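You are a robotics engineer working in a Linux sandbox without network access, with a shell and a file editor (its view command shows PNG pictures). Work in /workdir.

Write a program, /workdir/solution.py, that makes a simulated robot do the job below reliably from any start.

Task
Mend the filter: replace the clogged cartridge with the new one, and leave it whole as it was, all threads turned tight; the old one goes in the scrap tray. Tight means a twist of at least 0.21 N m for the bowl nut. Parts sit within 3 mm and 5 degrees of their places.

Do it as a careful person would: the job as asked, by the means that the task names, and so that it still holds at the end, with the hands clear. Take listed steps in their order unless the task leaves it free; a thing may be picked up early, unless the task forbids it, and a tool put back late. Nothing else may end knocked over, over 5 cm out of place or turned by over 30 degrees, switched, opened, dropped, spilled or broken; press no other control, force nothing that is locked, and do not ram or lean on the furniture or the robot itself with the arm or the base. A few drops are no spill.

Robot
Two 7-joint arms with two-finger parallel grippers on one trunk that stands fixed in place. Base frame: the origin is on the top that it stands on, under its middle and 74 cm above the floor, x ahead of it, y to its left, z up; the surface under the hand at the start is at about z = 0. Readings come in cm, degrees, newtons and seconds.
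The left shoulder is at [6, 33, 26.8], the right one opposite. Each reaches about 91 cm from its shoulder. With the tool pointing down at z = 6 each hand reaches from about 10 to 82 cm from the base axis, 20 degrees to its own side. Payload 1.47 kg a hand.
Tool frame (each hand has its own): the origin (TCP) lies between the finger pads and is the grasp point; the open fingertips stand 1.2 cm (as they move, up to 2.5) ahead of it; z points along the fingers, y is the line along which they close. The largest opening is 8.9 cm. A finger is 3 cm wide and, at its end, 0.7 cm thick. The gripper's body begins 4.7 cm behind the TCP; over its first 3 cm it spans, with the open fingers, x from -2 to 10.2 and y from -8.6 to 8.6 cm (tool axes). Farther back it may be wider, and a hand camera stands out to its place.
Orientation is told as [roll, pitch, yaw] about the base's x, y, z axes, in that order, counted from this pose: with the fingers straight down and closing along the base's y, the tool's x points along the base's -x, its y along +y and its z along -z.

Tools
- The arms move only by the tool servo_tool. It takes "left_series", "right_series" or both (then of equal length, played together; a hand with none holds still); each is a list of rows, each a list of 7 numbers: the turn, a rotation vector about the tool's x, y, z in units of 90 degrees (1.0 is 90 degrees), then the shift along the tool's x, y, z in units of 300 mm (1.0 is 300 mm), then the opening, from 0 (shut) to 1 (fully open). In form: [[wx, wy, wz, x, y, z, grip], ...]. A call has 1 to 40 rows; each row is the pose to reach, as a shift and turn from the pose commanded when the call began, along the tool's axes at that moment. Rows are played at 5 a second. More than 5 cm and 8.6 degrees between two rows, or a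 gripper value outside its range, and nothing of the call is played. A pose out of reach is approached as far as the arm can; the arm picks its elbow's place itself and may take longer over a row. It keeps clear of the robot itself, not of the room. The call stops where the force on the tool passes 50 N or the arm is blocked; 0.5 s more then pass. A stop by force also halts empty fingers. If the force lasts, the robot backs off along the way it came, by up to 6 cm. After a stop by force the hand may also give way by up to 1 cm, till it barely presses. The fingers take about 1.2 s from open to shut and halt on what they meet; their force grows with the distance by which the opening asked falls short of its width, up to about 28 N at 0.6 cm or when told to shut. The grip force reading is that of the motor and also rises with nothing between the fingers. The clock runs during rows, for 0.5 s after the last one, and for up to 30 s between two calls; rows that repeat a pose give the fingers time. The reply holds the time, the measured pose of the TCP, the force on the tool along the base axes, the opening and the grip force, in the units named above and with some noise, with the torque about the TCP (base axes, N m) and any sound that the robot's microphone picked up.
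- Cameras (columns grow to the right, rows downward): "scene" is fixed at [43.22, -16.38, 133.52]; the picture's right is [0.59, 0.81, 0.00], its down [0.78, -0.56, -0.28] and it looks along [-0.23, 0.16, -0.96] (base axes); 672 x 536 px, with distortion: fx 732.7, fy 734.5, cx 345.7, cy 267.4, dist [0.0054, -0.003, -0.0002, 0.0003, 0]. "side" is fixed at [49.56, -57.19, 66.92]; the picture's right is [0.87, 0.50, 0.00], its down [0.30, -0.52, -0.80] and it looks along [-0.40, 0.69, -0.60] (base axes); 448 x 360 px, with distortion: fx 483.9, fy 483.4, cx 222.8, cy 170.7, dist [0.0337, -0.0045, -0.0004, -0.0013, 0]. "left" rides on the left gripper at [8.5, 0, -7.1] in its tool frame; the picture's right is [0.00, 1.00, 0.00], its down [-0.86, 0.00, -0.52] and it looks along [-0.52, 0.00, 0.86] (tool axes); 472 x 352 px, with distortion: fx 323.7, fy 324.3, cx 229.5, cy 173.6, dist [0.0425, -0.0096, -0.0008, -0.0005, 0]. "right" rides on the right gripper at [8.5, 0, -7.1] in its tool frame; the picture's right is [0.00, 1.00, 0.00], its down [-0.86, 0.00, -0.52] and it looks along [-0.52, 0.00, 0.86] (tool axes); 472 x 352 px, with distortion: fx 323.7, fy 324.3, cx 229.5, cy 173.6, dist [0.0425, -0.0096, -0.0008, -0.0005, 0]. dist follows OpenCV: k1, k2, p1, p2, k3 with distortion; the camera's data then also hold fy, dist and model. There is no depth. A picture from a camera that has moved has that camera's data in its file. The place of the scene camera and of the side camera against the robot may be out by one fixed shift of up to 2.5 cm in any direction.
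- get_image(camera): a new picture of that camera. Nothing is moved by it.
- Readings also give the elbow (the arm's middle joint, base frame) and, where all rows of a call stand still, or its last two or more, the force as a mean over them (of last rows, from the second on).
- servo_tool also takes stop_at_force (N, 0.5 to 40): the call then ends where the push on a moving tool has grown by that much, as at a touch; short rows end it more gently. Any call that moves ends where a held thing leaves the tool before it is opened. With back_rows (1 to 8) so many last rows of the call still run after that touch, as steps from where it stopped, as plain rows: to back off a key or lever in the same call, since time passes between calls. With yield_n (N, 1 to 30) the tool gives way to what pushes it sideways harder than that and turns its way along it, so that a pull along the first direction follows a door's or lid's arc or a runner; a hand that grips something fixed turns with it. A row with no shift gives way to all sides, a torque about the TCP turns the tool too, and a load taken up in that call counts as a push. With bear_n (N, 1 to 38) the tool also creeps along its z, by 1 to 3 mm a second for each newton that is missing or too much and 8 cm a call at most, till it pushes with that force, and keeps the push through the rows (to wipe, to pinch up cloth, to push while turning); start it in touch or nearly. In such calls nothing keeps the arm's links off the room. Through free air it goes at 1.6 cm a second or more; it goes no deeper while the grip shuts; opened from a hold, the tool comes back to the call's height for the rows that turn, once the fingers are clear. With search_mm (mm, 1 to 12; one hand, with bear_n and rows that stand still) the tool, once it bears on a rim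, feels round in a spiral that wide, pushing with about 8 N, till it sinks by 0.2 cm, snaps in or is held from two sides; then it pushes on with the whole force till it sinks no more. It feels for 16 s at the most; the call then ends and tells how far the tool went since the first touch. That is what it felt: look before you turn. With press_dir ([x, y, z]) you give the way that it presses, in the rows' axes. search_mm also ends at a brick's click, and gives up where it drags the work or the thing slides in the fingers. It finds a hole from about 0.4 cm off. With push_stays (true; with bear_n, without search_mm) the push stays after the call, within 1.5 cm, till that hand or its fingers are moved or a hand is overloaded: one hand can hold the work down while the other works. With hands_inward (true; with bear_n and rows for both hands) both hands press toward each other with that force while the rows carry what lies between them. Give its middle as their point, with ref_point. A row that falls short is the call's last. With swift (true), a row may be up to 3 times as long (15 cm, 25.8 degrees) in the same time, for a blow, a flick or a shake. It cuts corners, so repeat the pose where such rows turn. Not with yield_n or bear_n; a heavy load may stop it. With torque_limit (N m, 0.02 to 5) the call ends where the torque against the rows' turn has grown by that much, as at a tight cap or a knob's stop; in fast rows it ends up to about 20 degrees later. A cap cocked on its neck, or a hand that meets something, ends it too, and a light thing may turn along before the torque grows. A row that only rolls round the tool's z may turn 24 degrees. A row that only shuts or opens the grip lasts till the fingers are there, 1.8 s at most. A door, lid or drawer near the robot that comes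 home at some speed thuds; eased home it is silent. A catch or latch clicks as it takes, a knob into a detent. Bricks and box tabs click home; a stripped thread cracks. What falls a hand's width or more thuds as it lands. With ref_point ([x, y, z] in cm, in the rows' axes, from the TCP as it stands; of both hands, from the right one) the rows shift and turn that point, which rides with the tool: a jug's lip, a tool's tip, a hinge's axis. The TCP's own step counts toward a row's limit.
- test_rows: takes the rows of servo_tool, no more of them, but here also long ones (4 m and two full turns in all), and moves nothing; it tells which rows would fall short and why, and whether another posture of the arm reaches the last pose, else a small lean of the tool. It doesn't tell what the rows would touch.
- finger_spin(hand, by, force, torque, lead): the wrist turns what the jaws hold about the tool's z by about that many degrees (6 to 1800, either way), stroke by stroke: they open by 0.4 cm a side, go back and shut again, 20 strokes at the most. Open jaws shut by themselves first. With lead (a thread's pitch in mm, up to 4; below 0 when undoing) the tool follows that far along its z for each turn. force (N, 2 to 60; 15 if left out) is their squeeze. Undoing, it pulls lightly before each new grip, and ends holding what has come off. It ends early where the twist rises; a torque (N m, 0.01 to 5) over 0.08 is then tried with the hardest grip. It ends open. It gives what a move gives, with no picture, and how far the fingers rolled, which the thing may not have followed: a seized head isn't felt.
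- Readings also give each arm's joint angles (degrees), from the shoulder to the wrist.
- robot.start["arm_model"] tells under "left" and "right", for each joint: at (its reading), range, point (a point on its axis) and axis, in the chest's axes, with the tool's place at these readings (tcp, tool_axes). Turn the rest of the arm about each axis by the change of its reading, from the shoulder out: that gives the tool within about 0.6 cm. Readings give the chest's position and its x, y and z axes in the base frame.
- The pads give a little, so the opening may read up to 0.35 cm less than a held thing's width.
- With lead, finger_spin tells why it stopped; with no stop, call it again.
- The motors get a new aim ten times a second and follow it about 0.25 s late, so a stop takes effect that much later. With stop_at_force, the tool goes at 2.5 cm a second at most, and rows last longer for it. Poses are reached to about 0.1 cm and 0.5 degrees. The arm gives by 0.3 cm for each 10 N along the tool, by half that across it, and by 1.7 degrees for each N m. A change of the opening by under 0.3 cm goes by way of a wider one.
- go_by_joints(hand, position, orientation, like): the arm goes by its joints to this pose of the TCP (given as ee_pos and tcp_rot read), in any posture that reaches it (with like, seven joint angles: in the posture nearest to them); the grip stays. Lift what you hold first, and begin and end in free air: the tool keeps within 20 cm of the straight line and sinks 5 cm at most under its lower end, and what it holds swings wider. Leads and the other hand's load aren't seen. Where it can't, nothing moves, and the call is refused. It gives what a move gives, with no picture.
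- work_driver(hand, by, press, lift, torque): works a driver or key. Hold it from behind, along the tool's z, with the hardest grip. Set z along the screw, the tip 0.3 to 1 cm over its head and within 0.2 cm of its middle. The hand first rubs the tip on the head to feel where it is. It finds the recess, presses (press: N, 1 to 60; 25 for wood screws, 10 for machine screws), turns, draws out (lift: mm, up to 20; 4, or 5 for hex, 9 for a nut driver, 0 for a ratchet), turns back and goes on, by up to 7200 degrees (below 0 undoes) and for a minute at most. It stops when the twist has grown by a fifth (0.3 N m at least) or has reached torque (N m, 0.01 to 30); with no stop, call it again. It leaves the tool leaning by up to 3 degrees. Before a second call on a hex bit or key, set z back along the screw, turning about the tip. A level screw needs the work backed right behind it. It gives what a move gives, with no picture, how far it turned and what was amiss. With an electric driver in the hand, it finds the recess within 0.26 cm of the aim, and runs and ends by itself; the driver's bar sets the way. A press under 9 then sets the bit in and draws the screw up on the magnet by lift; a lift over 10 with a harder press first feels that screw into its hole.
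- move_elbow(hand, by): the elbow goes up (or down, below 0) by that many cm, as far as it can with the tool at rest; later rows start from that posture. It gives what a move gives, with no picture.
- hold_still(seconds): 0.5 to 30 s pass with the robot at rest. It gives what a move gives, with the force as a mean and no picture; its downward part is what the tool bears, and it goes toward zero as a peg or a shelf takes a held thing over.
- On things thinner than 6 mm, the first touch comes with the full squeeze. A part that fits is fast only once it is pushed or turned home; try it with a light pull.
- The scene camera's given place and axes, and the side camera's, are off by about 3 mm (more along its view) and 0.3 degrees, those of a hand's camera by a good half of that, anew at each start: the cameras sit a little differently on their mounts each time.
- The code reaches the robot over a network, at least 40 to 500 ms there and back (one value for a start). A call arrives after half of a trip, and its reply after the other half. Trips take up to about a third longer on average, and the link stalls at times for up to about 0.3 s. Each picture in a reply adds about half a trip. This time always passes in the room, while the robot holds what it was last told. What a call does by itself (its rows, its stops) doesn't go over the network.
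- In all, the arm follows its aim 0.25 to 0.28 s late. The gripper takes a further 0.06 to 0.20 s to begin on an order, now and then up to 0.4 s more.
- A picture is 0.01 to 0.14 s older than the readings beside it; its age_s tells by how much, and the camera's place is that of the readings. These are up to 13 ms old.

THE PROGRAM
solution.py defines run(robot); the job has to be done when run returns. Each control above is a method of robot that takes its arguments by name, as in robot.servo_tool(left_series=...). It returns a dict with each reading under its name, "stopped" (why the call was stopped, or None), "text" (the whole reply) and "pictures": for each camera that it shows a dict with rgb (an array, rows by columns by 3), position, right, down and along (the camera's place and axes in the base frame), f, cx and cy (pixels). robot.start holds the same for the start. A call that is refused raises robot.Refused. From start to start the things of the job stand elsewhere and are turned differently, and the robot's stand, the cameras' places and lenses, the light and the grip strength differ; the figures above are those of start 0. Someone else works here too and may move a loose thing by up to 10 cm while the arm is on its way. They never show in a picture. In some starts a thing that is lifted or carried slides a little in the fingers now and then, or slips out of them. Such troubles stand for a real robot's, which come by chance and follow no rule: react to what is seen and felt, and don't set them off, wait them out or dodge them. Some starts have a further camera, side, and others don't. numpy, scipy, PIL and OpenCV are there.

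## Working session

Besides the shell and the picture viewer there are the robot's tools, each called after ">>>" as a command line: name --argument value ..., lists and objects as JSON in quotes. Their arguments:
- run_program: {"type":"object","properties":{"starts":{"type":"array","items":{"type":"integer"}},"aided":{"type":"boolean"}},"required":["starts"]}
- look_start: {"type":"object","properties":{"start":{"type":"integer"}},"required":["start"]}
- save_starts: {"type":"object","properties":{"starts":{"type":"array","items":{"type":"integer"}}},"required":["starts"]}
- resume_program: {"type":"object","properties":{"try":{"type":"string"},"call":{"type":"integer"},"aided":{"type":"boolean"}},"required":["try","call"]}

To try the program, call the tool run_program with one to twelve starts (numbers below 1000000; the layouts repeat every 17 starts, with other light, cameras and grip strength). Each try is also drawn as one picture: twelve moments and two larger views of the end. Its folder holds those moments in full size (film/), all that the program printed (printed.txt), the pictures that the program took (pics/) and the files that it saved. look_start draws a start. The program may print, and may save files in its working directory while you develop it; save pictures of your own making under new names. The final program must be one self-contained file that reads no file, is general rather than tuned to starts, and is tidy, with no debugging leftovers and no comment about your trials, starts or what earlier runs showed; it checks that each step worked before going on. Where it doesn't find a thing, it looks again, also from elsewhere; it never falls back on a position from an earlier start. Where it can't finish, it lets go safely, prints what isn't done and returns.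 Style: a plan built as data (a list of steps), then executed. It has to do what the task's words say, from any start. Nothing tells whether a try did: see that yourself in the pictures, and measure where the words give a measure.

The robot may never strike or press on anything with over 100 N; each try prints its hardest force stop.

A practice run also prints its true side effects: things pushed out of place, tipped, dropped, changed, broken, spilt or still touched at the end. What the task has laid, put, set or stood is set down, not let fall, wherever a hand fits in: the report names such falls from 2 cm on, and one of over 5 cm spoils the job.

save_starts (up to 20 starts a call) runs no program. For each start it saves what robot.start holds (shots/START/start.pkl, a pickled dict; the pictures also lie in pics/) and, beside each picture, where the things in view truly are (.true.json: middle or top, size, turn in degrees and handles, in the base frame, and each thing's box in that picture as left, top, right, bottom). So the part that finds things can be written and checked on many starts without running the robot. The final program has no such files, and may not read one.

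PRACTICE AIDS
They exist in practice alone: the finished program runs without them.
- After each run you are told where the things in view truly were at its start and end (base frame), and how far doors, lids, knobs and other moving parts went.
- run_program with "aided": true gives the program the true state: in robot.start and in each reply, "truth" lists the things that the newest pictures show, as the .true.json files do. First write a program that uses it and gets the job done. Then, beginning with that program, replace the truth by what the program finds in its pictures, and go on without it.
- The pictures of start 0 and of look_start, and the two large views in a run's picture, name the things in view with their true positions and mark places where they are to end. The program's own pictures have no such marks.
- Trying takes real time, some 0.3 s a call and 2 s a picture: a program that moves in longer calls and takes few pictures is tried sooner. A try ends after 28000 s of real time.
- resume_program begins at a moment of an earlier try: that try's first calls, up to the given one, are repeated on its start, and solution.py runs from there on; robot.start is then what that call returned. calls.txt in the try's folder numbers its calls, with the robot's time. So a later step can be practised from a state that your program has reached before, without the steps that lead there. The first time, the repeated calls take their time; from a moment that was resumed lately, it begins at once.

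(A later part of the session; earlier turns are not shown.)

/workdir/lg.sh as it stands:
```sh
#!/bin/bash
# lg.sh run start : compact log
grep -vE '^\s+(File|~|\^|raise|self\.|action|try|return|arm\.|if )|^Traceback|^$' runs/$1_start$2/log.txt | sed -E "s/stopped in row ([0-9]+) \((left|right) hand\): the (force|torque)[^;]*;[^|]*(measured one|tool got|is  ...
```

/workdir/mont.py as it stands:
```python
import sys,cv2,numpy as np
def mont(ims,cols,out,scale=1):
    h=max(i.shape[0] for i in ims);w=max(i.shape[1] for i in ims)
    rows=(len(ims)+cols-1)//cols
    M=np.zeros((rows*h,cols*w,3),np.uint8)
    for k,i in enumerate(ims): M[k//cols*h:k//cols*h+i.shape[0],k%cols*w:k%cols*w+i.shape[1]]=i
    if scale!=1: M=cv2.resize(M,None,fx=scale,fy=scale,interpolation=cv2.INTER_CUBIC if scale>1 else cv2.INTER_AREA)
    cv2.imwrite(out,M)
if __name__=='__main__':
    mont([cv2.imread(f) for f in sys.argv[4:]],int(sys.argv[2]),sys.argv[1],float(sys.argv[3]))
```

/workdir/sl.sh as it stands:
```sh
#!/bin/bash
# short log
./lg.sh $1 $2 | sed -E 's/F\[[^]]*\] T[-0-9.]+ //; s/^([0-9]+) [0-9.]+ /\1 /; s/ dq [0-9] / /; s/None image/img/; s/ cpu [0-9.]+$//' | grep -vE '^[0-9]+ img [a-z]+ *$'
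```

>>> run_program --starts '[204,205,206,207,208,209,210,211]' --aided true

```text
start 204: the program ran to its end; ended at 1798 s after 790 calls; force stops 0; side effects: none; picture: runs/026_start204/film.png
truly, at the start (base frame, cm): new cartridge middle [10.3, 20.6, 2.8], turned -147.0 degrees; filter bowl middle [16.0, 5.0, 7.2], turned 90.0 degrees; bowl nut middle [16.0, 5.0, 11.2], turned 90.0 degrees; clogged cartridge middle [16.0, 5.0, 6.8], turned 90.0 degrees; scrap top [15.0, -17.0, 0.4], turned 90.0 degrees
truly, at the end (base frame, cm): new cartridge middle [15.8, 4.8, 7.0], turned -135.0 degrees; filter bowl middle [15.3, 4.5, 8.7], turned 95.0 degrees; bowl nut middle [31.8, 4.9, 0.9], turned 147.0 degrees; clogged cartridge middle [15.0, -17.3, 3.2], turned 80.0 degrees; scrap top [15.0, -17.0, 0.4], turned 90.0 degrees; vacuum filter leaflet middle [-22.7, 14.5, 13.3], turned 83.0 degrees
F new ca [-5, -17, 26] [2, -8, 3] 180 1 253
F new ca [0, 0, 20] [0, 0, 7] 180 rod 283
Trying to fit the bowl: the right arm fell short.
Not done: fit the bowl; set the bowl nut on its thread; take the hands clear

start 205: the program ran to its end; ended at 1623 s after 847 calls; force stops 0; side effects: vf bowl on the floor; picture: runs/026_start205/film.png
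truly, at the start (base frame, cm): new cartridge middle [20.5, 7.3, 2.8], turned 99.0 degrees; filter bowl middle [45.0, 11.0, 7.2], turned -180.0 degrees; bowl nut middle [45.0, 11.0, 11.2], turned -180.0 degrees; clogged cartridge middle [45.0, 11.0, 6.8], turned 180.0 degrees; scrap top [67.0, 10.0, 0.4], turned 180.0 degrees; vacuum filter leaflet middle [57.3, -23.8, 13.3], turned -170.0 degrees; scrap tray middle [67.0, 10.0, 1.8], turned 180.0 degrees
truly, at the end (base frame, cm): new cartridge middle [44.9, 10.9, 6.8], turned 75.0 degrees; filter bowl middle [27.9, 59.2, -70.8], turned -16.0 degrees; bowl nut middle [46.2, -8.7, 0.9], turned 3.0 degrees; clogged cartridge middle [70.2, 10.8, 3.2], turned 164.0 degrees; scrap top [67.0, 10.0, 0.4], turned 180.0 degrees
F bowl n [2, 16, 10] [-1, 20, 1] 180 -1 156
F filter [0, -16, 13] [11, -22, 3] 180 -1 188
F clogge [-22, 1, 13] [-25, 0, 3] 0 1 221
F new ca [22, 6, 14] [27, 4, 2] 90 0 249
F new ca [18, 6, 12] [3, 9, 2] 90 0 273
F new ca [18, 6, 12] [-7, -11, 2] 90 0 321
Trying to fit the bowl: the right arm fell short.
Trying to fit the bowl: the filter bowl was not found.
Not done: fit the bowl; set the bowl nut on its thread; take the hands clear

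start 206: the program ran to its end; ended at 2205 s after 769 calls; force stops 0; side effects: none; picture: runs/026_start206/film.png
truly, at the start (base frame, cm): new cartridge middle [22.2, 27.6, 2.8], turned 173.0 degrees; filter bowl middle [16.0, 15.0, 7.2], turned 90.0 degrees; bowl nut middle [16.0, 15.0, 11.2], turned 90.0 degrees; clogged cartridge middle [16.0, 15.0, 6.8], turned 90.0 degrees; scrap top [15.0, -7.0, 0.4], turned 90.0 degrees; scrap tray middle [15.0, -7.0, 1.8], turned 90.0 degrees
truly, at the end (base frame, cm): new cartridge middle [22.2, 27.6, 2.8], turned 173.0 degrees; filter bowl middle [15.2, 15.2, 8.7], turned 99.0 degrees; bowl nut middle [32.0, 15.1, 0.9], turned -41.0 degrees; clogged cartridge middle [15.8, 15.1, 6.9], turned 89.0 degrees; scrap top [15.0, -7.0, 0.4], turned 90.0 degrees; vacuum filter leaflet middle [-23.0, 19.3, 13.3], turned 85.0 degrees; scrap tray middle [15.0, -7.0, 1.8], turned 90.0 degrees
Trying to lift off the bowl and set it aside: the filter bowl was not found.
Trying to lift off the bowl and set it aside: the right arm fell short.
Not done: lift off the bowl and set it aside; put the clogged cartridge in the scrap tray; fit the new cartridge; fit the bowl; set the bowl nut on its thread; take the hands clear

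start 207: the program ran to its end; ended at 1550 s after 683 calls; force stops 0; side effects: vf bowl on the floor; picture: runs/026_start207/film.png
truly, at the start (base frame, cm): new cartridge middle [37.0, -37.6, 2.8], turned -125.0 degrees; filter bowl middle [19.0, -25.0, 7.2], turned -90.0 degrees; bowl nut middle [19.0, -25.0, 11.2], turned -90.0 degrees; clogged cartridge middle [19.0, -25.0, 6.8], turned -90.0 degrees; scrap top [20.0, -3.0, 0.4], turned -90.0 degrees; vacuum filter leaflet middle [57.5, -21.6, 13.3], turned -79.0 degrees; scrap tray middle [20.0, -3.0, 1.8], turned -90.0 degrees
truly, at the end (base frame, cm): new cartridge middle [37.0, -37.6, 2.8], turned -125.0 degrees; bowl nut middle [35.0, -23.0, 0.9], turned 61.0 degrees; clogged cartridge middle [19.0, -25.0, 6.8], turned -90.0 degrees; scrap top [20.0, -3.0, 0.4], turned -90.0 degrees; scrap tray middle [20.0, -3.0, 1.8], turned -90.0 degrees
Trying to lift off the bowl and set it aside: the filter bowl was not found.
Not done: lift off the bowl and set it aside; put the clogged cartridge in the scrap tray; fit the new cartridge; fit the bowl; set the bowl nut on its thread; take the hands clear

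start 208: the program ran to its end; ended at 507 s after 281 calls; force stops 0; side effects: none; picture: runs/026_start208/film.png
truly, at the start (base frame, cm): new cartridge middle [20.5, -46.8, 2.8], turned -43.0 degrees; filter bowl middle [24.0, -30.0, 7.2], turned -90.0 degrees; bowl nut middle [24.0, -30.0, 11.2], turned -90.0 degrees; clogged cartridge middle [24.0, -30.0, 6.8], turned -90.0 degrees; scrap top [25.0, -8.0, 0.4], turned -90.0 degrees; vacuum filter leaflet middle [51.0, -42.7, 13.3], turned -79.0 degrees; scrap tray middle [25.0, -8.0, 1.8], turned -90.0 degrees
truly, at the end (base frame, cm): new cartridge middle [76.7, -41.5, 2.0], turned 10.0 degrees; filter bowl middle [42.1, -12.0, 3.2], turned -60.0 degrees; bowl nut middle [10.0, -16.1, 0.9], turned -16.0 degrees; clogged cartridge middle [25.1, -7.8, 3.2], turned -86.0 degrees; scrap top [25.0, -8.0, 0.4], turned -90.0 degrees
F new ca [25, 33, 39] [13, 52, 2] 90 0 271
Trying to fit the new cartridge: the new cartridge is out of reach.
Not done: fit the new cartridge; fit the bowl; set the bowl nut on its thread; take the hands clear

start 209: the program ran to its end; ended at 754 s after 381 calls; force stops 0; side effects: vf new on the floor; picture: runs/026_start209/film.png
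truly, at the start (base frame, cm): new cartridge middle [44.2, 18.0, 2.8], turned -141.0 degrees; filter bowl middle [45.0, 11.0, 7.2], turned 180.0 degrees; bowl nut middle [45.0, 11.0, 11.2], turned 180.0 degrees; clogged cartridge middle [45.0, 11.0, 6.8], turned 180.0 degrees; scrap top [67.0, 10.0, 0.4], turned 180.0 degrees; vacuum filter leaflet middle [56.5, -16.7, 13.3], turned 164.0 degrees; scrap tray middle [67.0, 10.0, 1.8], turned 180.0 degrees
truly, at the end (base frame, cm): filter bowl middle [50.2, 19.6, 2.8], turned 143.0 degrees; bowl nut middle [56.8, 36.0, 0.9], turned 178.0 degrees; clogged cartridge middle [67.3, 10.0, 3.2], turned -180.0 degrees; scrap top [67.0, 10.0, 0.4], turned 180.0 degrees; vacuum filter leaflet middle [56.5, -16.7, 13.3], turned 164.0 degrees
F bowl n [-7, -26, 11] [-12, -24, 1] 180 -1 152
F filter [-11, -20, 21] [-5, -9, 3] 90 0 180
Trying to fit the new cartridge: the new cartridge was not found.
F new ca [2, -8, 10] [1, -14, -72] 90 0 373
Trying to fit the new cartridge: the new cartridge is out of reach.
Not done: fit the new cartridge; fit the bowl; set the bowl nut on its thread; take the hands clear

start 210: the program ran to its end; ended at 1349 s after 611 calls; force stops 0; side effects: none; picture: runs/026_start210/film.png
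truly, at the start (base frame, cm): new cartridge middle [27.2, 23.1, 2.8], turned 1.0 degrees; filter bowl middle [45.0, 11.0, 7.2], turned 180.0 degrees; bowl nut middle [45.0, 11.0, 11.2], turned 180.0 degrees; clogged cartridge middle [45.0, 11.0, 6.8], turned 180.0 degrees; scrap top [67.0, 10.0, 0.4], turned 180.0 degrees; vacuum filter leaflet middle [36.9, -11.7, 13.3], turned 177.0 degrees; scrap tray middle [67.0, 10.0, 1.8], turned 180.0 degrees
truly, at the end (base frame, cm): new cartridge middle [64.1, 12.9, 2.4], turned -117.0 degrees; filter bowl middle [56.2, 5.0, 2.8], turned 1.0 degrees; bowl nut middle [45.0, 27.0, 0.9], turned -117.0 degrees; clogged cartridge middle [69.0, 10.0, 3.2], turned -150.0 degrees; scrap top [67.4, 10.1, 0.4], turned -179.0 degrees; vacuum filter leaflet middle [36.8, -11.7, 13.3], turned 177.0 degrees
F filter [-4, 10, 24] [-11, 6, 3] 89 0 189
F new ca [-4, 10, 24] [27, -15, 3] 0 1 231
Trying to fit the new cartridge: the new cartridge was not found.
Not done: fit the new cartridge; fit the bowl; set the bowl nut on its thread; take the hands clear

start 211: the program ran to its end; ended at 1568 s after 773 calls; force stops 0; side effects: none; picture: runs/026_start211/film.png
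truly, at the start (base frame, cm): new cartridge middle [23.3, 31.6, 2.8], turned -26.0 degrees; filter bowl middle [31.1, 25.5, 7.2], turned -135.0 degrees; bowl nut middle [31.1, 25.5, 11.2], turned -135.0 degrees; clogged cartridge middle [31.1, 25.5, 6.8], turned -135.0 degrees; scrap top [47.4, 40.3, 0.4], turned -135.0 degrees; vacuum filter leaflet middle [62.3, 12.7, 13.3], turned -119.0 degrees; scrap tray middle [47.4, 40.3, 1.8], turned -135.0 degrees
truly, at the end (base frame, cm): new cartridge middle [31.1, 25.5, 6.8], turned -33.0 degrees; filter bowl middle [31.1, 25.5, 7.2], turned -140.0 degrees; bowl nut middle [40.4, 33.1, 0.9], turned -71.0 degrees; clogged cartridge middle [47.4, 40.5, 2.4], turned -45.0 degrees; scrap top [47.4, 40.4, 0.4], turned -135.0 degrees
F bowl n [0, 0, 17] [-12, -21, 1] 180 -1 155
F filter [0, 14, 13] [-1, 15, 3] 0 1 182
F filter [0, 0, 11] [6, 17, 3] 0 1 278
F bowl n [0, 14, 10] [-2, 14, 1] 0 1 382
Trying to set the bowl nut on its thread: the bowl nut was not found.
Not done: set the bowl nut on its thread; take the hands clear
```

```bash
cd /workdir && for s in 204 205 206; do echo == $s; ./lg.sh 026 $s | grep -m1 -B6 -A3 'fell short' | sed -E 's/head pan,tilt: \[[^]]*\]//' | cut -c1-330; done
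```

```text
== 204
397 740.1 go_by r [-15.94,22.78,21.08] [-30.3,11.9,-19.2] F[0.4,0.1,0.6] T-0.01 w8.88/0.0 q[95,48,12,52,16,100,-59] dq 3 
REFUSED go_by_joints was refused: it found no way there; nothing moved [ 97. 54. 6. 36. -5. 89. -80.] 
398 741.3 go_by r [-10.25,29.12,20.72] [-14.0,8.6,-9.5] F[-1.1,0.2,-0.1] T0.05 w8.88/0.2 q[96,52,9,44,6,95,-69] dq 1 
REFUSED go_by_joints was refused: it found no way there; nothing moved [ 97. 54. 6. 36. -5. 89. -80.] 
REFUSED go_by_joints was refused: it found no way there; nothing moved [ 97. 53. 7. 40. 1. 92. -75.] 
399 742.8 servo r [-8.03,31.45,21.19] [-8.6,6.0,-5.7] F[0.1,0.0,0.2] T0.01 w8.88/0.0 right hand out of reach,approached as far as the arm can: row 3 (row 3: the arm would meet the other arm; short by 1.0 cm and 2.0 degrees) 
Trying to fit the bowl: the right arm fell short.
400 745.5 hold_ r [-8.06,31.44,21.19] [-8.6,6.0,-5.7] F[0.1,-0.2,0.8] T-0.03 w8.88/0.1 {'seconds': 2} 
401 747.5 go_by r [-15.37,14.12,31.21] [-30.7,14.8,-3.5] F[0.3,-0.2,-0.8] T-0.01 w8.88/0.1 q[98,32,9,62,19,111,-71] dq 3 
402 749.7 go_by r [-4.31,8.64,49.31] [-5.4,0.2,-11.3] F[-0.3,0.5,0.7] T0.0 w8.88/0.1 q[104,5,-2,65,3,115,-66] dq 5 
== 205
446 759.4 go_by r [-9.58,15.15,13.22] [-7.7,17.0,34.5] F[0.1,0.1,-0.3] T-0.04 w8.86/0.1 q[87,24,18,102,6,68,-114] dq 1 
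REFUSED go_by_joints was refused: it found no way there; nothing moved [ 92. 24. 8. 86. -3. 70. -120.] 
REFUSED go_by_joints was refused: it found no way there; nothing moved [ 89. 24. 13. 94. 1. 69. -117.] 
447 760.4 go_by r [-7.69,18.08,15.14] [-5.2,13.0,36.2] F[-0.7,-1.2,-0.1] T-0.05 w8.86/0.1 q[87,24,17,98,3,69,-115] dq 1 
REFUSED go_by_joints was refused: it found no way there; nothing moved [ 89. 24. 13. 94. 1. 69. -117.] 
448 761.3 servo r [-7.49,18.34,15.3] [-4.8,12.6,36.3] F[0.1,0.1,-0.2] T-0.02 w8.86/0.2 right hand out of reach,approached as far as the arm can: row 1 (row 1: the arm would meet the other arm; short by 1.6 cm and 2.0 degrees) 
Trying to fit the bowl: the right arm fell short.
449 763.9 hold_ r [-7.51,18.33,15.29] [-4.9,12.6,36.3] F[-0.7,0.3,-0.1] T0.03 w8.86/0.0 {'seconds': 2} 
450 None image scene 
 survey scene [67.22 10.1 ]y180 [ 55.37 -14.9 ]y190 filter 
== 206
763 None image right 
 survey right [15.01 -7.15]y90 [-13.68 18.51]y85 filter 
REFUSED go_by_joints was refused: it found no way there; nothing moved [ 89. 7. 17. 105. 18. 25. -35.] 
REFUSED go_by_joints was refused: it found no way there; nothing moved [ 81. 5. 14. 115. 18. 26. -33.] 
REFUSED go_by_joints was refused: it found no way there; nothing moved [ 78. 4. 12. 119. 18. 26. -31.] 
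764 2199.4 servo r [7.85,25.32,25.25] [0.5,31.6,-76.5] F[-0.6,-0.1,-0.3] T-0.01 w8.88/0.0 right hand out of reach,approached as far as the arm can: row 3 (row 3: the arm would meet the other arm; short by 1.6 cm and 2.0 degrees) cpu 8.9
Trying to lift off the bowl and set it aside: the right arm fell short.
765 2202.3 hold_ r [7.87,25.3,25.26] [0.5,31.6,-76.5] F[0.0,0.5,0.0] T0.01 w8.88/0.1 {'seconds': 2} 
766 2205.2 hold_ r [7.87,25.3,25.26] [0.5,31.6,-76.5] F[0.1,0.3,-0.4] T-0.04 w8.88/0.0 {'seconds': 2} 
Not done: lift off the bowl and set it aside; put the clogged cartridge in the scrap tray; fit the new cartridge; fit the bowl; set the bowl nut on its thread; take the hands clear
```

```bash
cd /workdir && for s in 204 205 206 207 209 210 211; do echo == $s; n=$(grep -n slipped runs/026_start$s/log.txt | tail -1 | cut -d: -f1); sed -n "$((n-5)),$((n+2))p" runs/026_start$s/log.txt | sed -E 's/F\[[^]]*\] T[-0-9.]+ //; s/, /,/g; s/ +/ /g; s/stopped in row.*measured one//' | cut -c1-200; done
```

```text
== 204
 in_hand left filter -> [ 0.02 -0. 3.1 ][ 0. 0. -1.]
315 489.4 servo l [15.89,4.9,19.85] [4.7,1.0,160.1] w8.07/0.2 new ca[15.8,4.8,7.0] y-135 t174 filter[15.3,4.5,8.7] y95 t21
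316 490.3 servo l [15.88,4.91,19.85] [4.7,1.0,160.1] w8.07/0.1 
317 491.1 servo l [15.88,4.99,19.92] [0.0,0.0,160.1] w8.07/0.1 
318 493.2 servo l [15.88,4.98,19.91] [0.0,0.0,160.1] w0.0/18.2 
Trying to fit the bowl: the filter bowl slipped out of the fingers.
319 495.9 hold_ l [15.88,4.98,19.91] [0.0,0.0,160.1] w0.0/17.5 {'seconds': 2} 
320 497.2 servo l [15.88,4.98,19.91] [0.0,0.0,160.1] w1.5/0.1 
== 205
386 586.2 go_by l [46.6,45.68,13.0] [-8.7,8.7,-172.2] w5.62/27.6 q[-2,-6,-13,144,-16,33,6] dq 6 filter[46.2,45.8,11.9] y-100 t137
387 587.6 servo l [43.96,45.99,13.02] [-8.1,11.8,-172.4] w8.07/0.0 heard: thud filter[36.7,51.0,-59.2] y-145 t27
388 588.4 servo l [43.98,45.96,13.0] [-8.1,11.8,-172.5] w8.07/0.1 filter[28.1,60.8,-70.0] y-21 t156
389 589.3 servo l [46.57,45.67,12.98] [-8.7,9.0,-172.1] w8.07/0.1 filter[27.9,59.2,-70.8] y-16 t180
390 591.3 servo l [46.57,45.67,12.99] [-8.7,9.1,-172.1] w0.01/23.0 
Trying to fit the bowl: the filter bowl slipped out of the fingers.
391 593.9 hold_ l [46.57,45.67,12.99] [-8.7,9.1,-172.1] w0.01/22.8 {'seconds': 2} 
392 595.3 servo l [46.57,45.67,12.99] [-8.7,9.1,-172.1] w1.48/0.0 
== 206
 survey scene [15.01 -7.1 ]y90 [-13.68 18.51]y85
161 282.9 servo r [16.16,14.89,20.36] [2.8,-1.8,-0.2] w8.12/0.1 heard: thud filter[15.2,15.2,8.7] y99 t21 clogge[15.8,15.1,6.9] y89 t6 cpu 2.6
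162 284.0 servo r [16.14,14.89,20.36] [2.8,-1.7,-0.2] w8.12/0.0 
163 285.1 servo r [16.03,14.92,20.36] [0.1,0.1,-0.1] w8.12/0.1 
164 287.4 servo r [16.02,14.98,20.41] [0.1,0.1,-0.1] w0.02/22.7 
Trying to lift off the bowl and set it aside: the filter bowl slipped out of the fingers.
165 290.4 hold_ r [16.02,14.98,20.41] [0.1,0.1,-0.1] w0.02/22.6 {'seconds': 2} 
166 291.9 servo r [16.02,14.97,20.4] [0.1,0.1,-0.1] w1.5/0.1 
== 207
222 293.9 go_by l [23.2,-25.57,27.28] [21.0,15.7,-161.4] w5.56/26.8 q[73,12,6,102,-25,49,108] dq 5 filter[24.3,-26.4,24.6] y-97 t26
223 295.4 servo l [23.47,-24.58,27.32] [27.2,25.6,-156.6] w8.07/0.1 heard: thud filter[45.8,-49.0,4.1] y-171 t95
224 296.2 servo l [23.49,-24.58,27.32] [27.2,25.6,-156.6] w8.07/0.1 filter[20.8,-59.9,2.8] y13 t90
225 297.1 servo l [23.2,-25.64,27.36] [21.0,15.5,-161.7] w8.07/0.0 filter[-8.7,-66.7,2.8] y13 t90
226 299.1 servo l [23.21,-25.66,27.34] [21.0,15.5,-161.7] w0.0/20.1 heard: thud,thud filter[-62.5,-85.3,-71.2] y-168 t90
Trying to lift off the bowl and set it aside: the filter bowl slipped out of the fingers.
227 301.7 hold_ l [23.21,-25.66,27.34] [21.0,15.5,-161.7] w0.0/20.8 {'seconds': 2} filter[-91.6,-91.6,-71.2] y-168 t90
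228 302.6 servo l [23.21,-25.66,27.34] [21.0,15.5,-161.7] w1.49/0.0 filter[-97.4,-92.9,-71.2] y12 t90
== 209
 survey scene [67.26 10.06]y-0 [59.15 -7.59]y164
224 344.5 servo l [44.73,19.33,10.4] [-0.3,26.7,150.1] w6.41/0.1 new ca[34.6,19.7,2.0] y-92 t90 filter[50.2,19.6,2.8] y143 t90 cpu 1.3
225 345.3 servo l [44.76,19.33,10.44] [-0.3,26.8,150.1] w6.41/0.0 new ca[35.2,34.7,2.0] y-92 t90
226 346.6 servo l [42.87,18.74,10.35] [0.1,35.0,149.9] w6.41/0.1 heard: thud new ca[39.6,54.3,-70.9] y28 t80
227 348.5 servo l [42.9,18.72,10.34] [0.0,34.9,149.8] w0.0/20.9 heard: thud new ca[45.3,32.8,-72.0] y-98 t90
Trying to fit the new cartridge: the new cartridge slipped out of the fingers.
228 351.2 hold_ l [42.9,18.72,10.34] [0.0,34.9,149.8] w0.0/21.1 {'seconds': 2} new ca[44.2,24.6,-72.0] y82 t90
229 352.5 servo l [42.9,18.72,10.34] [0.0,34.9,149.8] w1.5/0.0 
== 210
REFUSED go_by_joints was refused: it found no way there; nothing moved [ 111. -5. -80. 109. 66. 15. -112.] 
248 426.1 servo l [56.7,9.69,30.31] [3.6,57.8,146.3] w6.41/0.0 heard: thud new ca[64.1,12.9,2.4] y-117 t90 filter[56.2,5.0,2.8] y1 t90 clogge[69.0,10.0,3.2] y-150 t0 scrap[67.4,10.1,0.4] y-179 tNone s
249 427.1 servo l [56.67,9.65,30.25] [3.6,57.7,146.3] w6.41/0.1 
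250 428.9 servo l [56.32,7.74,30.26] [4.7,58.2,146.2] w6.41/0.0 
251 430.9 servo l [56.32,7.75,30.25] [4.7,58.1,146.2] w0.0/20.2 
Trying to fit the new cartridge: the new cartridge slipped out of the fingers.
252 433.8 hold_ l [56.32,7.75,30.25] [4.7,58.1,146.2] w0.0/20.0 {'seconds': 2} 
253 435.2 servo l [56.32,7.75,30.25] [4.7,58.1,146.2] w1.49/0.0 
== 211
 in_hand right bowl nu -> [0.01 0. 1.87][-0. -0. -1.]
395 622.9 servo r [31.15,25.5,16.95] [5.6,1.7,-80.0] w5.46/0.1 heard: thud filter[31.1,25.5,7.2] y-140 t0 bowl n[38.4,33.4,1.7] y57 t136 clogge[47.4,40.5,2.4] y-45 t90 scrap[47.4,40.4,0.4] y-135 tNone
396 623.7 servo r [31.14,25.5,16.94] [5.5,1.7,-79.9] w5.46/0.1 bowl n[40.4,33.1,0.9] y-71 t180
397 624.8 servo r [31.11,25.48,16.94] [0.1,0.0,-79.9] w5.46/0.0 
398 626.4 servo r [31.11,25.48,16.94] [0.1,0.0,-79.9] w0.0/20.7 
Trying to set the bowl nut on its thread: the bowl nut slipped out of the fingers.
399 629.0 hold_ r [31.11,25.48,16.94] [0.1,0.0,-79.9] w0.0/21.2 {'seconds': 2} 
400 630.2 servo r [31.11,25.48,16.93] [0.1,0.0,-79.9] w1.5/0.0 
```

```bash
cd /workdir && ./sl.sh 026 211 | awk '/STEP set the bowl nut/{f=1} f' | head -110 | grep -vE 'go_by|survey|REFUSED' | sed -E 's/(filter|clogge|scrap|new ca)[^]]*\] y[-0-9]+ t[A-Za-z0-9]+//g' | cut -c1-150 | head -64
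```

```text
STEP set the bowl nut on its thread
304 servo r [31.11,25.57,16.64] [0.1,0.8,-100.4] w5.09/0.2 
 locate right bowl nu -> [24.07 48.56 0.89][ 0. 0. -1.]
310 servo r [22.97,44.42,4.41] [-0.4,60.0,-105.5] w5.09/0.0 sf5 
 locate right bowl nu -> [24.07 48.6 0.89][-0. 0. -1.]
312 servo r [23.68,47.06,2.83] [-0.4,60.1,-105.5] w5.09/0.2 sf5 
313 servo r [23.66,47.04,2.8] [-0.4,60.0,-105.5] w2.96/27.9 
314 servo r [23.66,47.11,9.74] [-0.4,60.0,-105.5] w2.96/28.0 sf15 bowl n[24.1,48.6,7.8] y83 t180
 in_hand right bowl nu -> [-0.88 -0. 2.3 ][-0.87 0. 0.5 ]
 in_hand right bowl nu -> [-0.82 0. 2.27][-0.87 -0. 0.5 ]
321 servo r [35.44,8.51,10.06] [-0.1,-30.1,29.9] w2.96/28.0 bowl n[37.1,9.5,8.5] y-59 t90
322 servo r [35.55,8.54,3.79] [-0.1,-30.1,29.9] w2.96/28.2 sf4 bowl n[37.2,9.5,2.2] y-59 t90
323 servo r [35.55,8.6,3.05] [-0.1,-30.1,29.9] w2.96/28.0 sf2.5 STOP row8 
324 servo r [35.55,8.6,3.05] [-0.1,-30.1,29.9] w5.03/0.1 bowl n[37.1,9.7,1.5] y-60 t90
325 servo r [34.25,7.78,5.67] [0.0,-30.1,29.9] w5.03/0.1 
326 servo r [32.5,6.74,10.03] [0.0,-30.1,29.9] w5.03/0.0 
 locate right bowl nu -> [37.15 9.7 1.5 ][0.86 0.5 0. ]
328 servo r [32.51,6.76,10.03] [-0.1,-30.1,29.9] w5.03/0.0 
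 locate right bowl nu -> [37.21 9.75 1.5 ][ 0.87 0.5 -0. ]
336 servo r [40.4,11.6,5.79] [-0.1,-33.1,-150.0] w5.03/0.1 sf5 
 locate right bowl nu -> [37.26 9.78 1.5 ][ 0.87 0.5 -0. ]
338 servo r [38.93,10.79,3.12] [-0.1,-33.0,-150.0] w5.03/0.1 sf5 
339 servo r [38.91,10.76,3.07] [-0.1,-33.0,-150.0] w2.87/28.0 
340 servo r [38.91,10.76,10.07] [-0.1,-33.0,-150.0] w2.87/28.1 sf15 bowl n[37.1,9.7,8.5] y-60 t90
341 img right bowl n[37.1,9.7,8.4] y-60 t90
 in_hand right bowl nu -> [-0.73 0. 2.34][ 0.84 0. -0.54]
 in_hand right bowl nu -> [-0.7 -0. 2.39][ 0.84 0. -0.54]
350 servo r [40.37,14.11,9.82] [0.0,57.0,-119.9] w2.87/28.4 
351 servo r [40.34,14.06,3.58] [0.0,57.0,-119.9] w2.87/28.0 sf4 bowl n[41.1,15.5,1.5] y46 t0
352 servo r [40.38,14.08,3.0] [0.0,57.0,-119.9] w2.87/27.7 sf2.5 STOP row8 
353 servo r [40.38,14.08,3.0] [0.0,57.0,-119.9] w5.11/0.0 
354 servo r [39.11,11.95,4.57] [0.0,57.0,-119.9] w5.11/0.0 
355 servo r [37.31,9.0,9.56] [-0.1,57.0,-120.0] w5.11/0.0 
 locate right bowl nu -> [41.17 15.47 0.89][0. 0. 1.]
357 servo r [37.32,9.04,9.56] [0.0,57.0,-119.9] w5.11/0.1 
 locate right bowl nu -> [41.2 15.49 0.89][-0. -0. 1.]
363 servo r [41.17,15.5,5.96] [0.0,0.2,-135.0] w5.11/0.0 sf5 
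 locate right bowl nu -> [41.22 15.49 0.89][-0. -0. 1.]
365 servo r [41.22,15.5,2.74] [0.0,0.2,-135.0] w5.11/0.1 sf5 
366 servo r [41.22,15.51,2.76] [0.0,0.3,-135.0] w3.02/28.1 
367 servo r [41.23,15.45,9.75] [0.0,0.2,-135.0] w3.02/27.3 sf15 bowl n[41.2,15.4,7.9] y46 t0
368 img right bowl n[41.2,15.5,7.9] y46 t0
 in_hand right bowl nu -> [-0.03 0. 1.87][ 0. 0. -1.]
369 servo r [42.63,17.91,9.83] [10.5,7.1,-134.4] w5.48/0.1 bowl n[42.7,16.9,1.1] y44 t17
370 servo r [42.52,17.96,9.82] [10.5,7.1,-134.3] w5.48/0.2 bowl n[42.3,17.1,0.9] y44 t0
371 servo r [41.2,15.52,9.83] [-0.1,0.2,-134.9] w5.48/0.2 
372 servo r [41.19,15.47,9.79] [-0.2,0.2,-135.0] w0.0/21.3 
Trying to set the bowl nut on its thread: the bowl nut slipped out of the fingers.
373 hold_ r [41.19,15.48,9.79] [-0.2,0.2,-135.0] w0.0/21.5 {'seconds': 2} 
374 servo r [41.19,15.47,9.79] [-0.2,0.2,-135.0] w1.49/0.1 
375 servo r [41.25,15.52,13.31] [-0.2,0.2,-135.0] w1.49/0.0 sf15 
381 servo r [43.37,18.02,10.1] [-0.2,0.1,-139.9] w8.82/0.1 
 locate right bowl nu -> [42.34 17.13 0.89][-0. -0. 1.]
F bowl n [0,14,10] [-2,14,1] 0 1 382
383 servo r [43.37,18.02,10.1] [-0.2,0.1,-139.9] w5.03/0.1 
 locate right bowl nu -> [42.34 17.14 0.89][-0. -0. 1.]
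386 servo r [42.32,17.17,5.98] [0.1,-0.1,-135.0] w5.03/0.0 sf5 
 locate right bowl nu -> [42.35 17.13 0.89][-0. -0. 1.]
388 servo r [42.31,17.15,2.78] [0.1,0.0,-135.0] w5.03/0.0 sf5 
389 servo r [42.31,17.14,2.76] [0.1,0.0,-135.0] w2.99/27.6 
390 servo r [42.34,17.13,9.82] [0.1,0.0,-135.0] w2.99/27.8 sf15 bowl n[42.3,17.1,7.9] y44 t0
 in_hand right bowl nu -> [0.02 0. 1.87][-0. 0. -1.]
 in_hand right bowl nu -> [0.01 0. 1.87][-0. -0. -1.]
395 servo r [31.15,25.5,16.95] [5.6,1.7,-80.0] w5.46/0.1 heard: thud  bowl n[38.4,33.4,1.7] y57 t136   
```

```bash
cd /workdir && ./sl.sh 026 208 | awk '/STEP fit the new/{f=1} f' | head -48 | grep -E 'go_by' | sed -E 's/(filter|clogge|scrap|new ca)[^]]*\] y[-0-9]+ t[A-Za-z0-9]+//g; s/head pan.*//' | cut -c1-150; cat dev/why.py dev/data.py
```

```text
192 go_by l [24.81,-3.26,26.23] [0.2,-0.1,-162.7] w6.11/0.1 q[63,-13,0,125,0,68,80] 
193 go_by l [21.81,5.5,37.91] [0.3,-0.1,-160.3] w6.11/0.0 q[58,-30,1,120,1,90,79] 
194 go_by r [40.15,-26.54,55.07] [-33.2,-4.6,140.5] w6.08/0.1 q[4,-30,-9,100,25,92,42] 
195 go_by r [49.48,-28.38,59.72] [-64.6,-20.7,129.2] w6.08/0.0 q[-14,-28,-4,110,60,72,40] dq 23 
196 go_by r [55.71,-40.68,57.59] [-82.8,-48.8,110.9] w6.08/0.0 q[14,-30,-26,121,75,35,49] 
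197 go_by r [53.84,-54.29,42.86] [-33.6,-74.2,32.5] w6.08/0.0 q[17,-29,-34,132,99,7,54] 
198 go_by r [40.49,-57.07,22.8] [13.0,-43.1,-40.7] w6.08/0.1 q[24,-31,-45,143,123,-22,57] 
199 go_by r [20.56,-46.41,12.52] [0.1,-0.4,-60.3] w6.08/0.0 q[26,-30,-52,153,149,-50,59] 
208 go_by l [16.8,14.29,42.87] [0.4,0.0,-161.0] w6.11/0.0 q[57,-46,1,120,1,105,77]
209 go_by r [32.83,-58.47,18.4] [-5.8,-30.2,-37.0] w3.88/27.6 q[22,-23,-44,144,126,-35,56] 
210 go_by r [46.49,-60.88,29.19] [-29.3,-47.2,4.8] w3.88/27.8 q[19,-19,-35,138,98,-21,59] 
211 go_by r [57.9,-54.03,38.91] [-56.3,-40.1,52.2] w3.88/27.4 q[16,-15,-27,130,75,-7,56] 
222 go_by r [62.4,-38.83,48.09] [-63.8,-34.1,90.0] w1.48/0.2 q[5,-16,-11,121,64,21,53] 
223 go_by r [57.96,-25.77,52.74] [-58.2,-22.6,116.0] w1.48/0.1 q[7,-20,-8,113,49,46,52] 
224 go_by r [48.88,-19.42,53.29] [-42.9,-11.5,133.0] w1.48/0.1 q[9,-23,-5,106,33,70,52] 
225 go_by r [38.68,-20.67,52.69] [-21.8,-4.5,141.9] w1.48/0.0 q[12,-27,-2,98,17,95,52] 
226 go_by r [28.52,-26.98,53.98] [-0.2,0.2,142.7] w1.48/0.1 q[13,-30,1,90,0,120,52] 
230 go_by r [36.06,-31.72,40.37] [0.5,-5.4,136.8] w1.48/0.1 q[2,-28,-1,114,3,99,44]
231 go_by r [35.96,-37.83,24.99] [0.1,-10.6,129.3] w1.48/0.1 q[-9,-27,-4,138,5,78,37] 
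232 go_by r [28.56,-41.0,10.52] [0.0,-15.0,119.9] w1.48/0.0 q[-20,-25,-7,161,6,56,30] 
exec(open('dev/data.py').read())
run,pn,lo,hi=sys.argv[1],sys.argv[2],int(sys.argv[3]),int(sys.argv[4]);part=globals()[pn];ims=[]
for f in sorted(glob.glob(f'runs/{run}/v*.pkl')):
    if not lo<=int(f.split('/v')[-1][:4])<=hi: continue
    d=load(f);room=true_room(d);room.loose.pop(part,None);e=Eyes(FakeLink(d),room);v=e.view(d['camera']);c=np.array(d['truth'][part.name]['centre'])
    if not v.shows(c[None])[0]: continue
    found=scan(v,part,[room.standing(part,c,k) for k in part.ends]+[room.lying(part,c,y) for y in range(0,180*len(part.ends),10)],2.5)
    if not found: continue
    s,g=max(found,key=first);q,p=fit(v,part,g,(.5,.15,4))
    ims.append(draw(v,part,p,size=330,at=c,txt=f'{f.split("/")[-1][:-4]} s{s:.2f} q{q:.2f} end{p.end}\ncol {colours_agree(v,part,p)} hid {room.hides(p.centre,v.origin,part)} gap {room.gaps(p.centre,part):.1f}\n{p.centre-c}'))
    if len(ims)==int((sys.argv+[8])[5]): break
cv2.imwrite('v/a.png',np.vstack([np.hstack((ims[k:k+4]+[ims[0]*0]*4)[:4]) for k in range(0,len(ims),4)]))
import glob,pickle,cv2,json,numpy as np,sys
sys.path.insert(0,'/workdir')
from mont import mont
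def load(f):
    d=pickle.load(open(f,'rb'));d['pic']['rgb']=cv2.imdecode(d['pic']['rgb'],1);d['f']=f;return d
def proj(p,X):
    c=(np.array(X,float)-p['position'])@np.array([p['right'],p['down'],p['along']]).T
    return np.array([p['f']*c[0]/c[2]+p['cx'],p['f']*c[1]/c[2]+p['cy']]),c[2]
def crop(p,X,half=5,size=240,im=None):
    uv,z=proj(p,X);s=size/2/(half*p['f']/z)
    return cv2.warpAffine((p['rgb'][...,::-1] if im is None else im).copy(),np.array([[s,0,size/2-s*uv[0]],[0,s,size/2-s*uv[1]]]),(size,size),flags=cv2.INTER_CUBIC)
import os,time
for _f in sorted(glob.glob('/workdir/parts/*.py')): exec(compile(open(_f).read(),_f,'exec'))
np.set_printoptions(precision=2,suppress=True,linewidth=200)
PARTS=(NUT,BOWL,OLD,NEW)
def tool(d,s=None):
    s=s or d['camera'];r=d['reading']
    return np.array(r[s+'_ee_pos']),Rotation.from_euler('xyz',r[s+'_tcp_rot'],degrees=True).as_matrix()@DOWNWARD
def mkview(d):
    v=View(d['pic']);r=d['reading'];sp=[MAST[:-3]]
    for s in SIDES:
        c,rad,l=body_spheres(s,r[s+'_joint angles'],r[s+'_grip_width']);sp.append(np.c_[c[0],rad][(l<5)|(s!=d['camera'])])
    v.cover_spheres(np.vstack(sp)+[0,0,0,0 if d['camera'] in SIDES else 1])
    if d['camera'] in SIDES:
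        p,R=tool(d);w=r[d['camera']+'_grip_width']
        for sg in(-1,1): v.cover(p+np.array([(x,sg*(w/2+y),z) for x in(-1.6,1.6) for y,z in((0,fingertip(w)+.1),(.8,fingertip(w)+.1),(0,-4),(4,-4))])@R.T)
    return v
def draw(v,part,pose,half=None,size=300,txt='',at=None):
    X=pose.centre if at is None else at;half=half or part.radius*1.2+part.height*.35
    uv=v.project(X);s=size/2/(half*v.focal[0]/v.depth(X));o=size/2-s*uv
    cl=(v.free>v.depth(X))[...,None]*1.;im=(255*(v.rgb[...,::-1]/255)**.7*(.75+.25*cl)+(1-cl)*[40,0,0]).astype(np.uint8)
    im=cv2.warpAffine(im,np.array([[s,0,o[0]],[0,s,o[1]]]),(size,size),flags=cv2.INTER_CUBIC)
    if pose:
        P,A,T=outline(part,pose,v.origin)
        for q,t in zip(v.project(P)*s+o,T): cv2.circle(im,tuple(np.clip(q*16,-1e6,1e6).astype(int).tolist()),16,(0,255,0) if t else (0,255,255),-1,cv2.LINE_AA,4)
    for k,l in enumerate(txt.split('\n')): cv2.putText(im,l,(3,14+14*k),0,.45,(255,0,255),1,cv2.LINE_AA)
    return im
def tpose(d,part):
    t=d['truth'][part.name]
    return Pose(at_height(t['centre'],t['foot_top_z'][0]+part.height/2 if t['tilt']<3 else t['centre'][2]),UP if t['tilt']<90 else -UP)

def shot(n,cam):
    s=pickle.load(open(f'shots/{n}/start.pkl','rb'))
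    if cam not in s['pictures']: return None
    th={t['name']:t for f in glob.glob(f'shots/{n}/pics/*.true.json') for t in json.load(open(f))['things']}
    return dict(pic=s['pictures'][cam],camera=cam,reading=s,truth=th,who=[],f=f'{n}/{cam}')
SHOTS=sorted(map(int,os.listdir('/workdir/shots')))

class FakeLink(Link):
    def __init__(s,d): s.d=d;s.reading=dict(d['reading']);s.reading['pictures']={'scene':d['pic'],'side':d['pic']}
    def call(s,c,camera): return {'pictures':{camera:s.d['pic']}}
def true_room(d):
    th=d['truth'];room=Room();room.fitted=set()
    T=th['scrap'];room.tray=Site(at_height(T['top'],0),T['yaw']);room.plate=Site(room.tray.to_base([22,-1,0]),T['yaw'])
    for part in PARTS:
        t=th.get(part.name)
        if not t: continue
        if norm((t['centre']-room.plate.origin)[:2])<1 and t['foot_top_z'][0]<11.7: room.fitted.add(part)
        elif t['foot_top_z'][0]<.7: room.loose[part]=Pose(np.array(t['centre'],float),UP)
    L=th.get('vacuum filter leaflet')
    if L: room.leaflet=Site(at_height(L['centre'], 0) - about('z', L['yaw']) @ [0, 9.65, 0], L['yaw'])
    return room
```

```bash
cd /workdir && python3 dev/why.py 026_start210 NEW 253 420 4 && cp v/a.png v/b.png && python3 dev/why.py 026_start211 NUT 400 560 4 && python3 -c "
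import cv2,numpy as np
cv2.imwrite('v/a.png',np.vstack([cv2.imread('v/b.png'),cv2.imread('v/a.png')]))"; ./sl.sh 026 210 | awk '$1+0>=253{f=1} f' | grep -E 'survey|locate|Trying' | head -12 | cut -c1-140;  ./sl.sh 026 211 | awk '$1+0>=400{f=1} f' | grep -E 'survey|locate|Trying|on_rod' | head -12 | cut -c1-140
```

```text
 survey scene [67.6 10.01]y180 [37.1 -2.25]y178 (new car [64.09 13.02 2.38][-0.88 0.47 0. ]r)
 locate right new car -> None
 survey scene [67.6 10.01]y180 [37.1 -2.25]y178 new car
 survey side [67.6 10.01]y180 [37.1 -2.25]y178 (clogged [69.64 10.14 3.16][-0. -0.01 1. ]r) new car
 survey left [67.6 10.01]y180 [37.1 -2.25]y178 (clogged [69.64 10.14 3.16][-0. -0.01 1. ]r) new car
 survey right [67.6 10.01]y180 [37.1 -2.25]y178 (clogged [69.64 10.14 3.16][-0. -0.01 1. ]r) new car
 survey scene [67.6 10.01]y180 [37.1 -2.25]y178 (clogged [69.64 10.14 3.16][-0. -0.01 1. ]r) new car
 survey side [67.6 10.01]y180 [37.1 -2.25]y178 (clogged [69.64 10.14 3.16][-0. -0.01 1. ]r) new car
 survey scene [67.6 10.01]y180 [37.1 -2.25]y178 (clogged [69.64 10.14 3.16][-0. -0.01 1. ]r) new car
 survey side [67.6 10.01]y180 [37.1 -2.25]y178 (clogged [69.64 10.14 3.16][-0. -0.01 1. ]r) new car
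 survey right [67.6 10.01]y180 [37.1 -2.25]y178 (clogged [69.64 10.14 3.16][-0. -0.01 1. ]r) new car
 survey right [67.6 10.01]y180 [37.1 -2.25]y178 (clogged [69.64 10.14 3.16][-0. -0.01 1. ]r) new car
 on_rod right bowl nu -> None
 survey scene [47.37 40.38]y45 [53.86 16.83]y241 (bowl nu [40.36 33.12 0.88][ 0.01 0.02 -1. ]r)
 locate left bowl nu -> None
 survey scene [47.37 40.38]y45 [53.86 16.83]y241 (bowl nu [41.36 36.82 1.9 ][ 0.92 -0.4 0.03]r)
 locate left bowl nu -> None
 survey scene [47.37 40.38]y45 [53.86 16.83]y241 bowl nu
 survey side [47.37 40.38]y45 [53.86 16.83]y241 bowl nu
 survey left [47.32 40.23]y224 [53.86 16.83]y241 bowl nu
 survey right [47.32 40.23]y224 [53.86 16.83]y241 bowl nu
 survey scene [47.32 40.23]y224 [53.86 16.83]y241 bowl nu
 survey side [47.32 40.23]y224 [53.86 16.83]y241 bowl nu
 survey scene [47.32 40.23]y224 [53.86 16.83]y241 bowl nu
```

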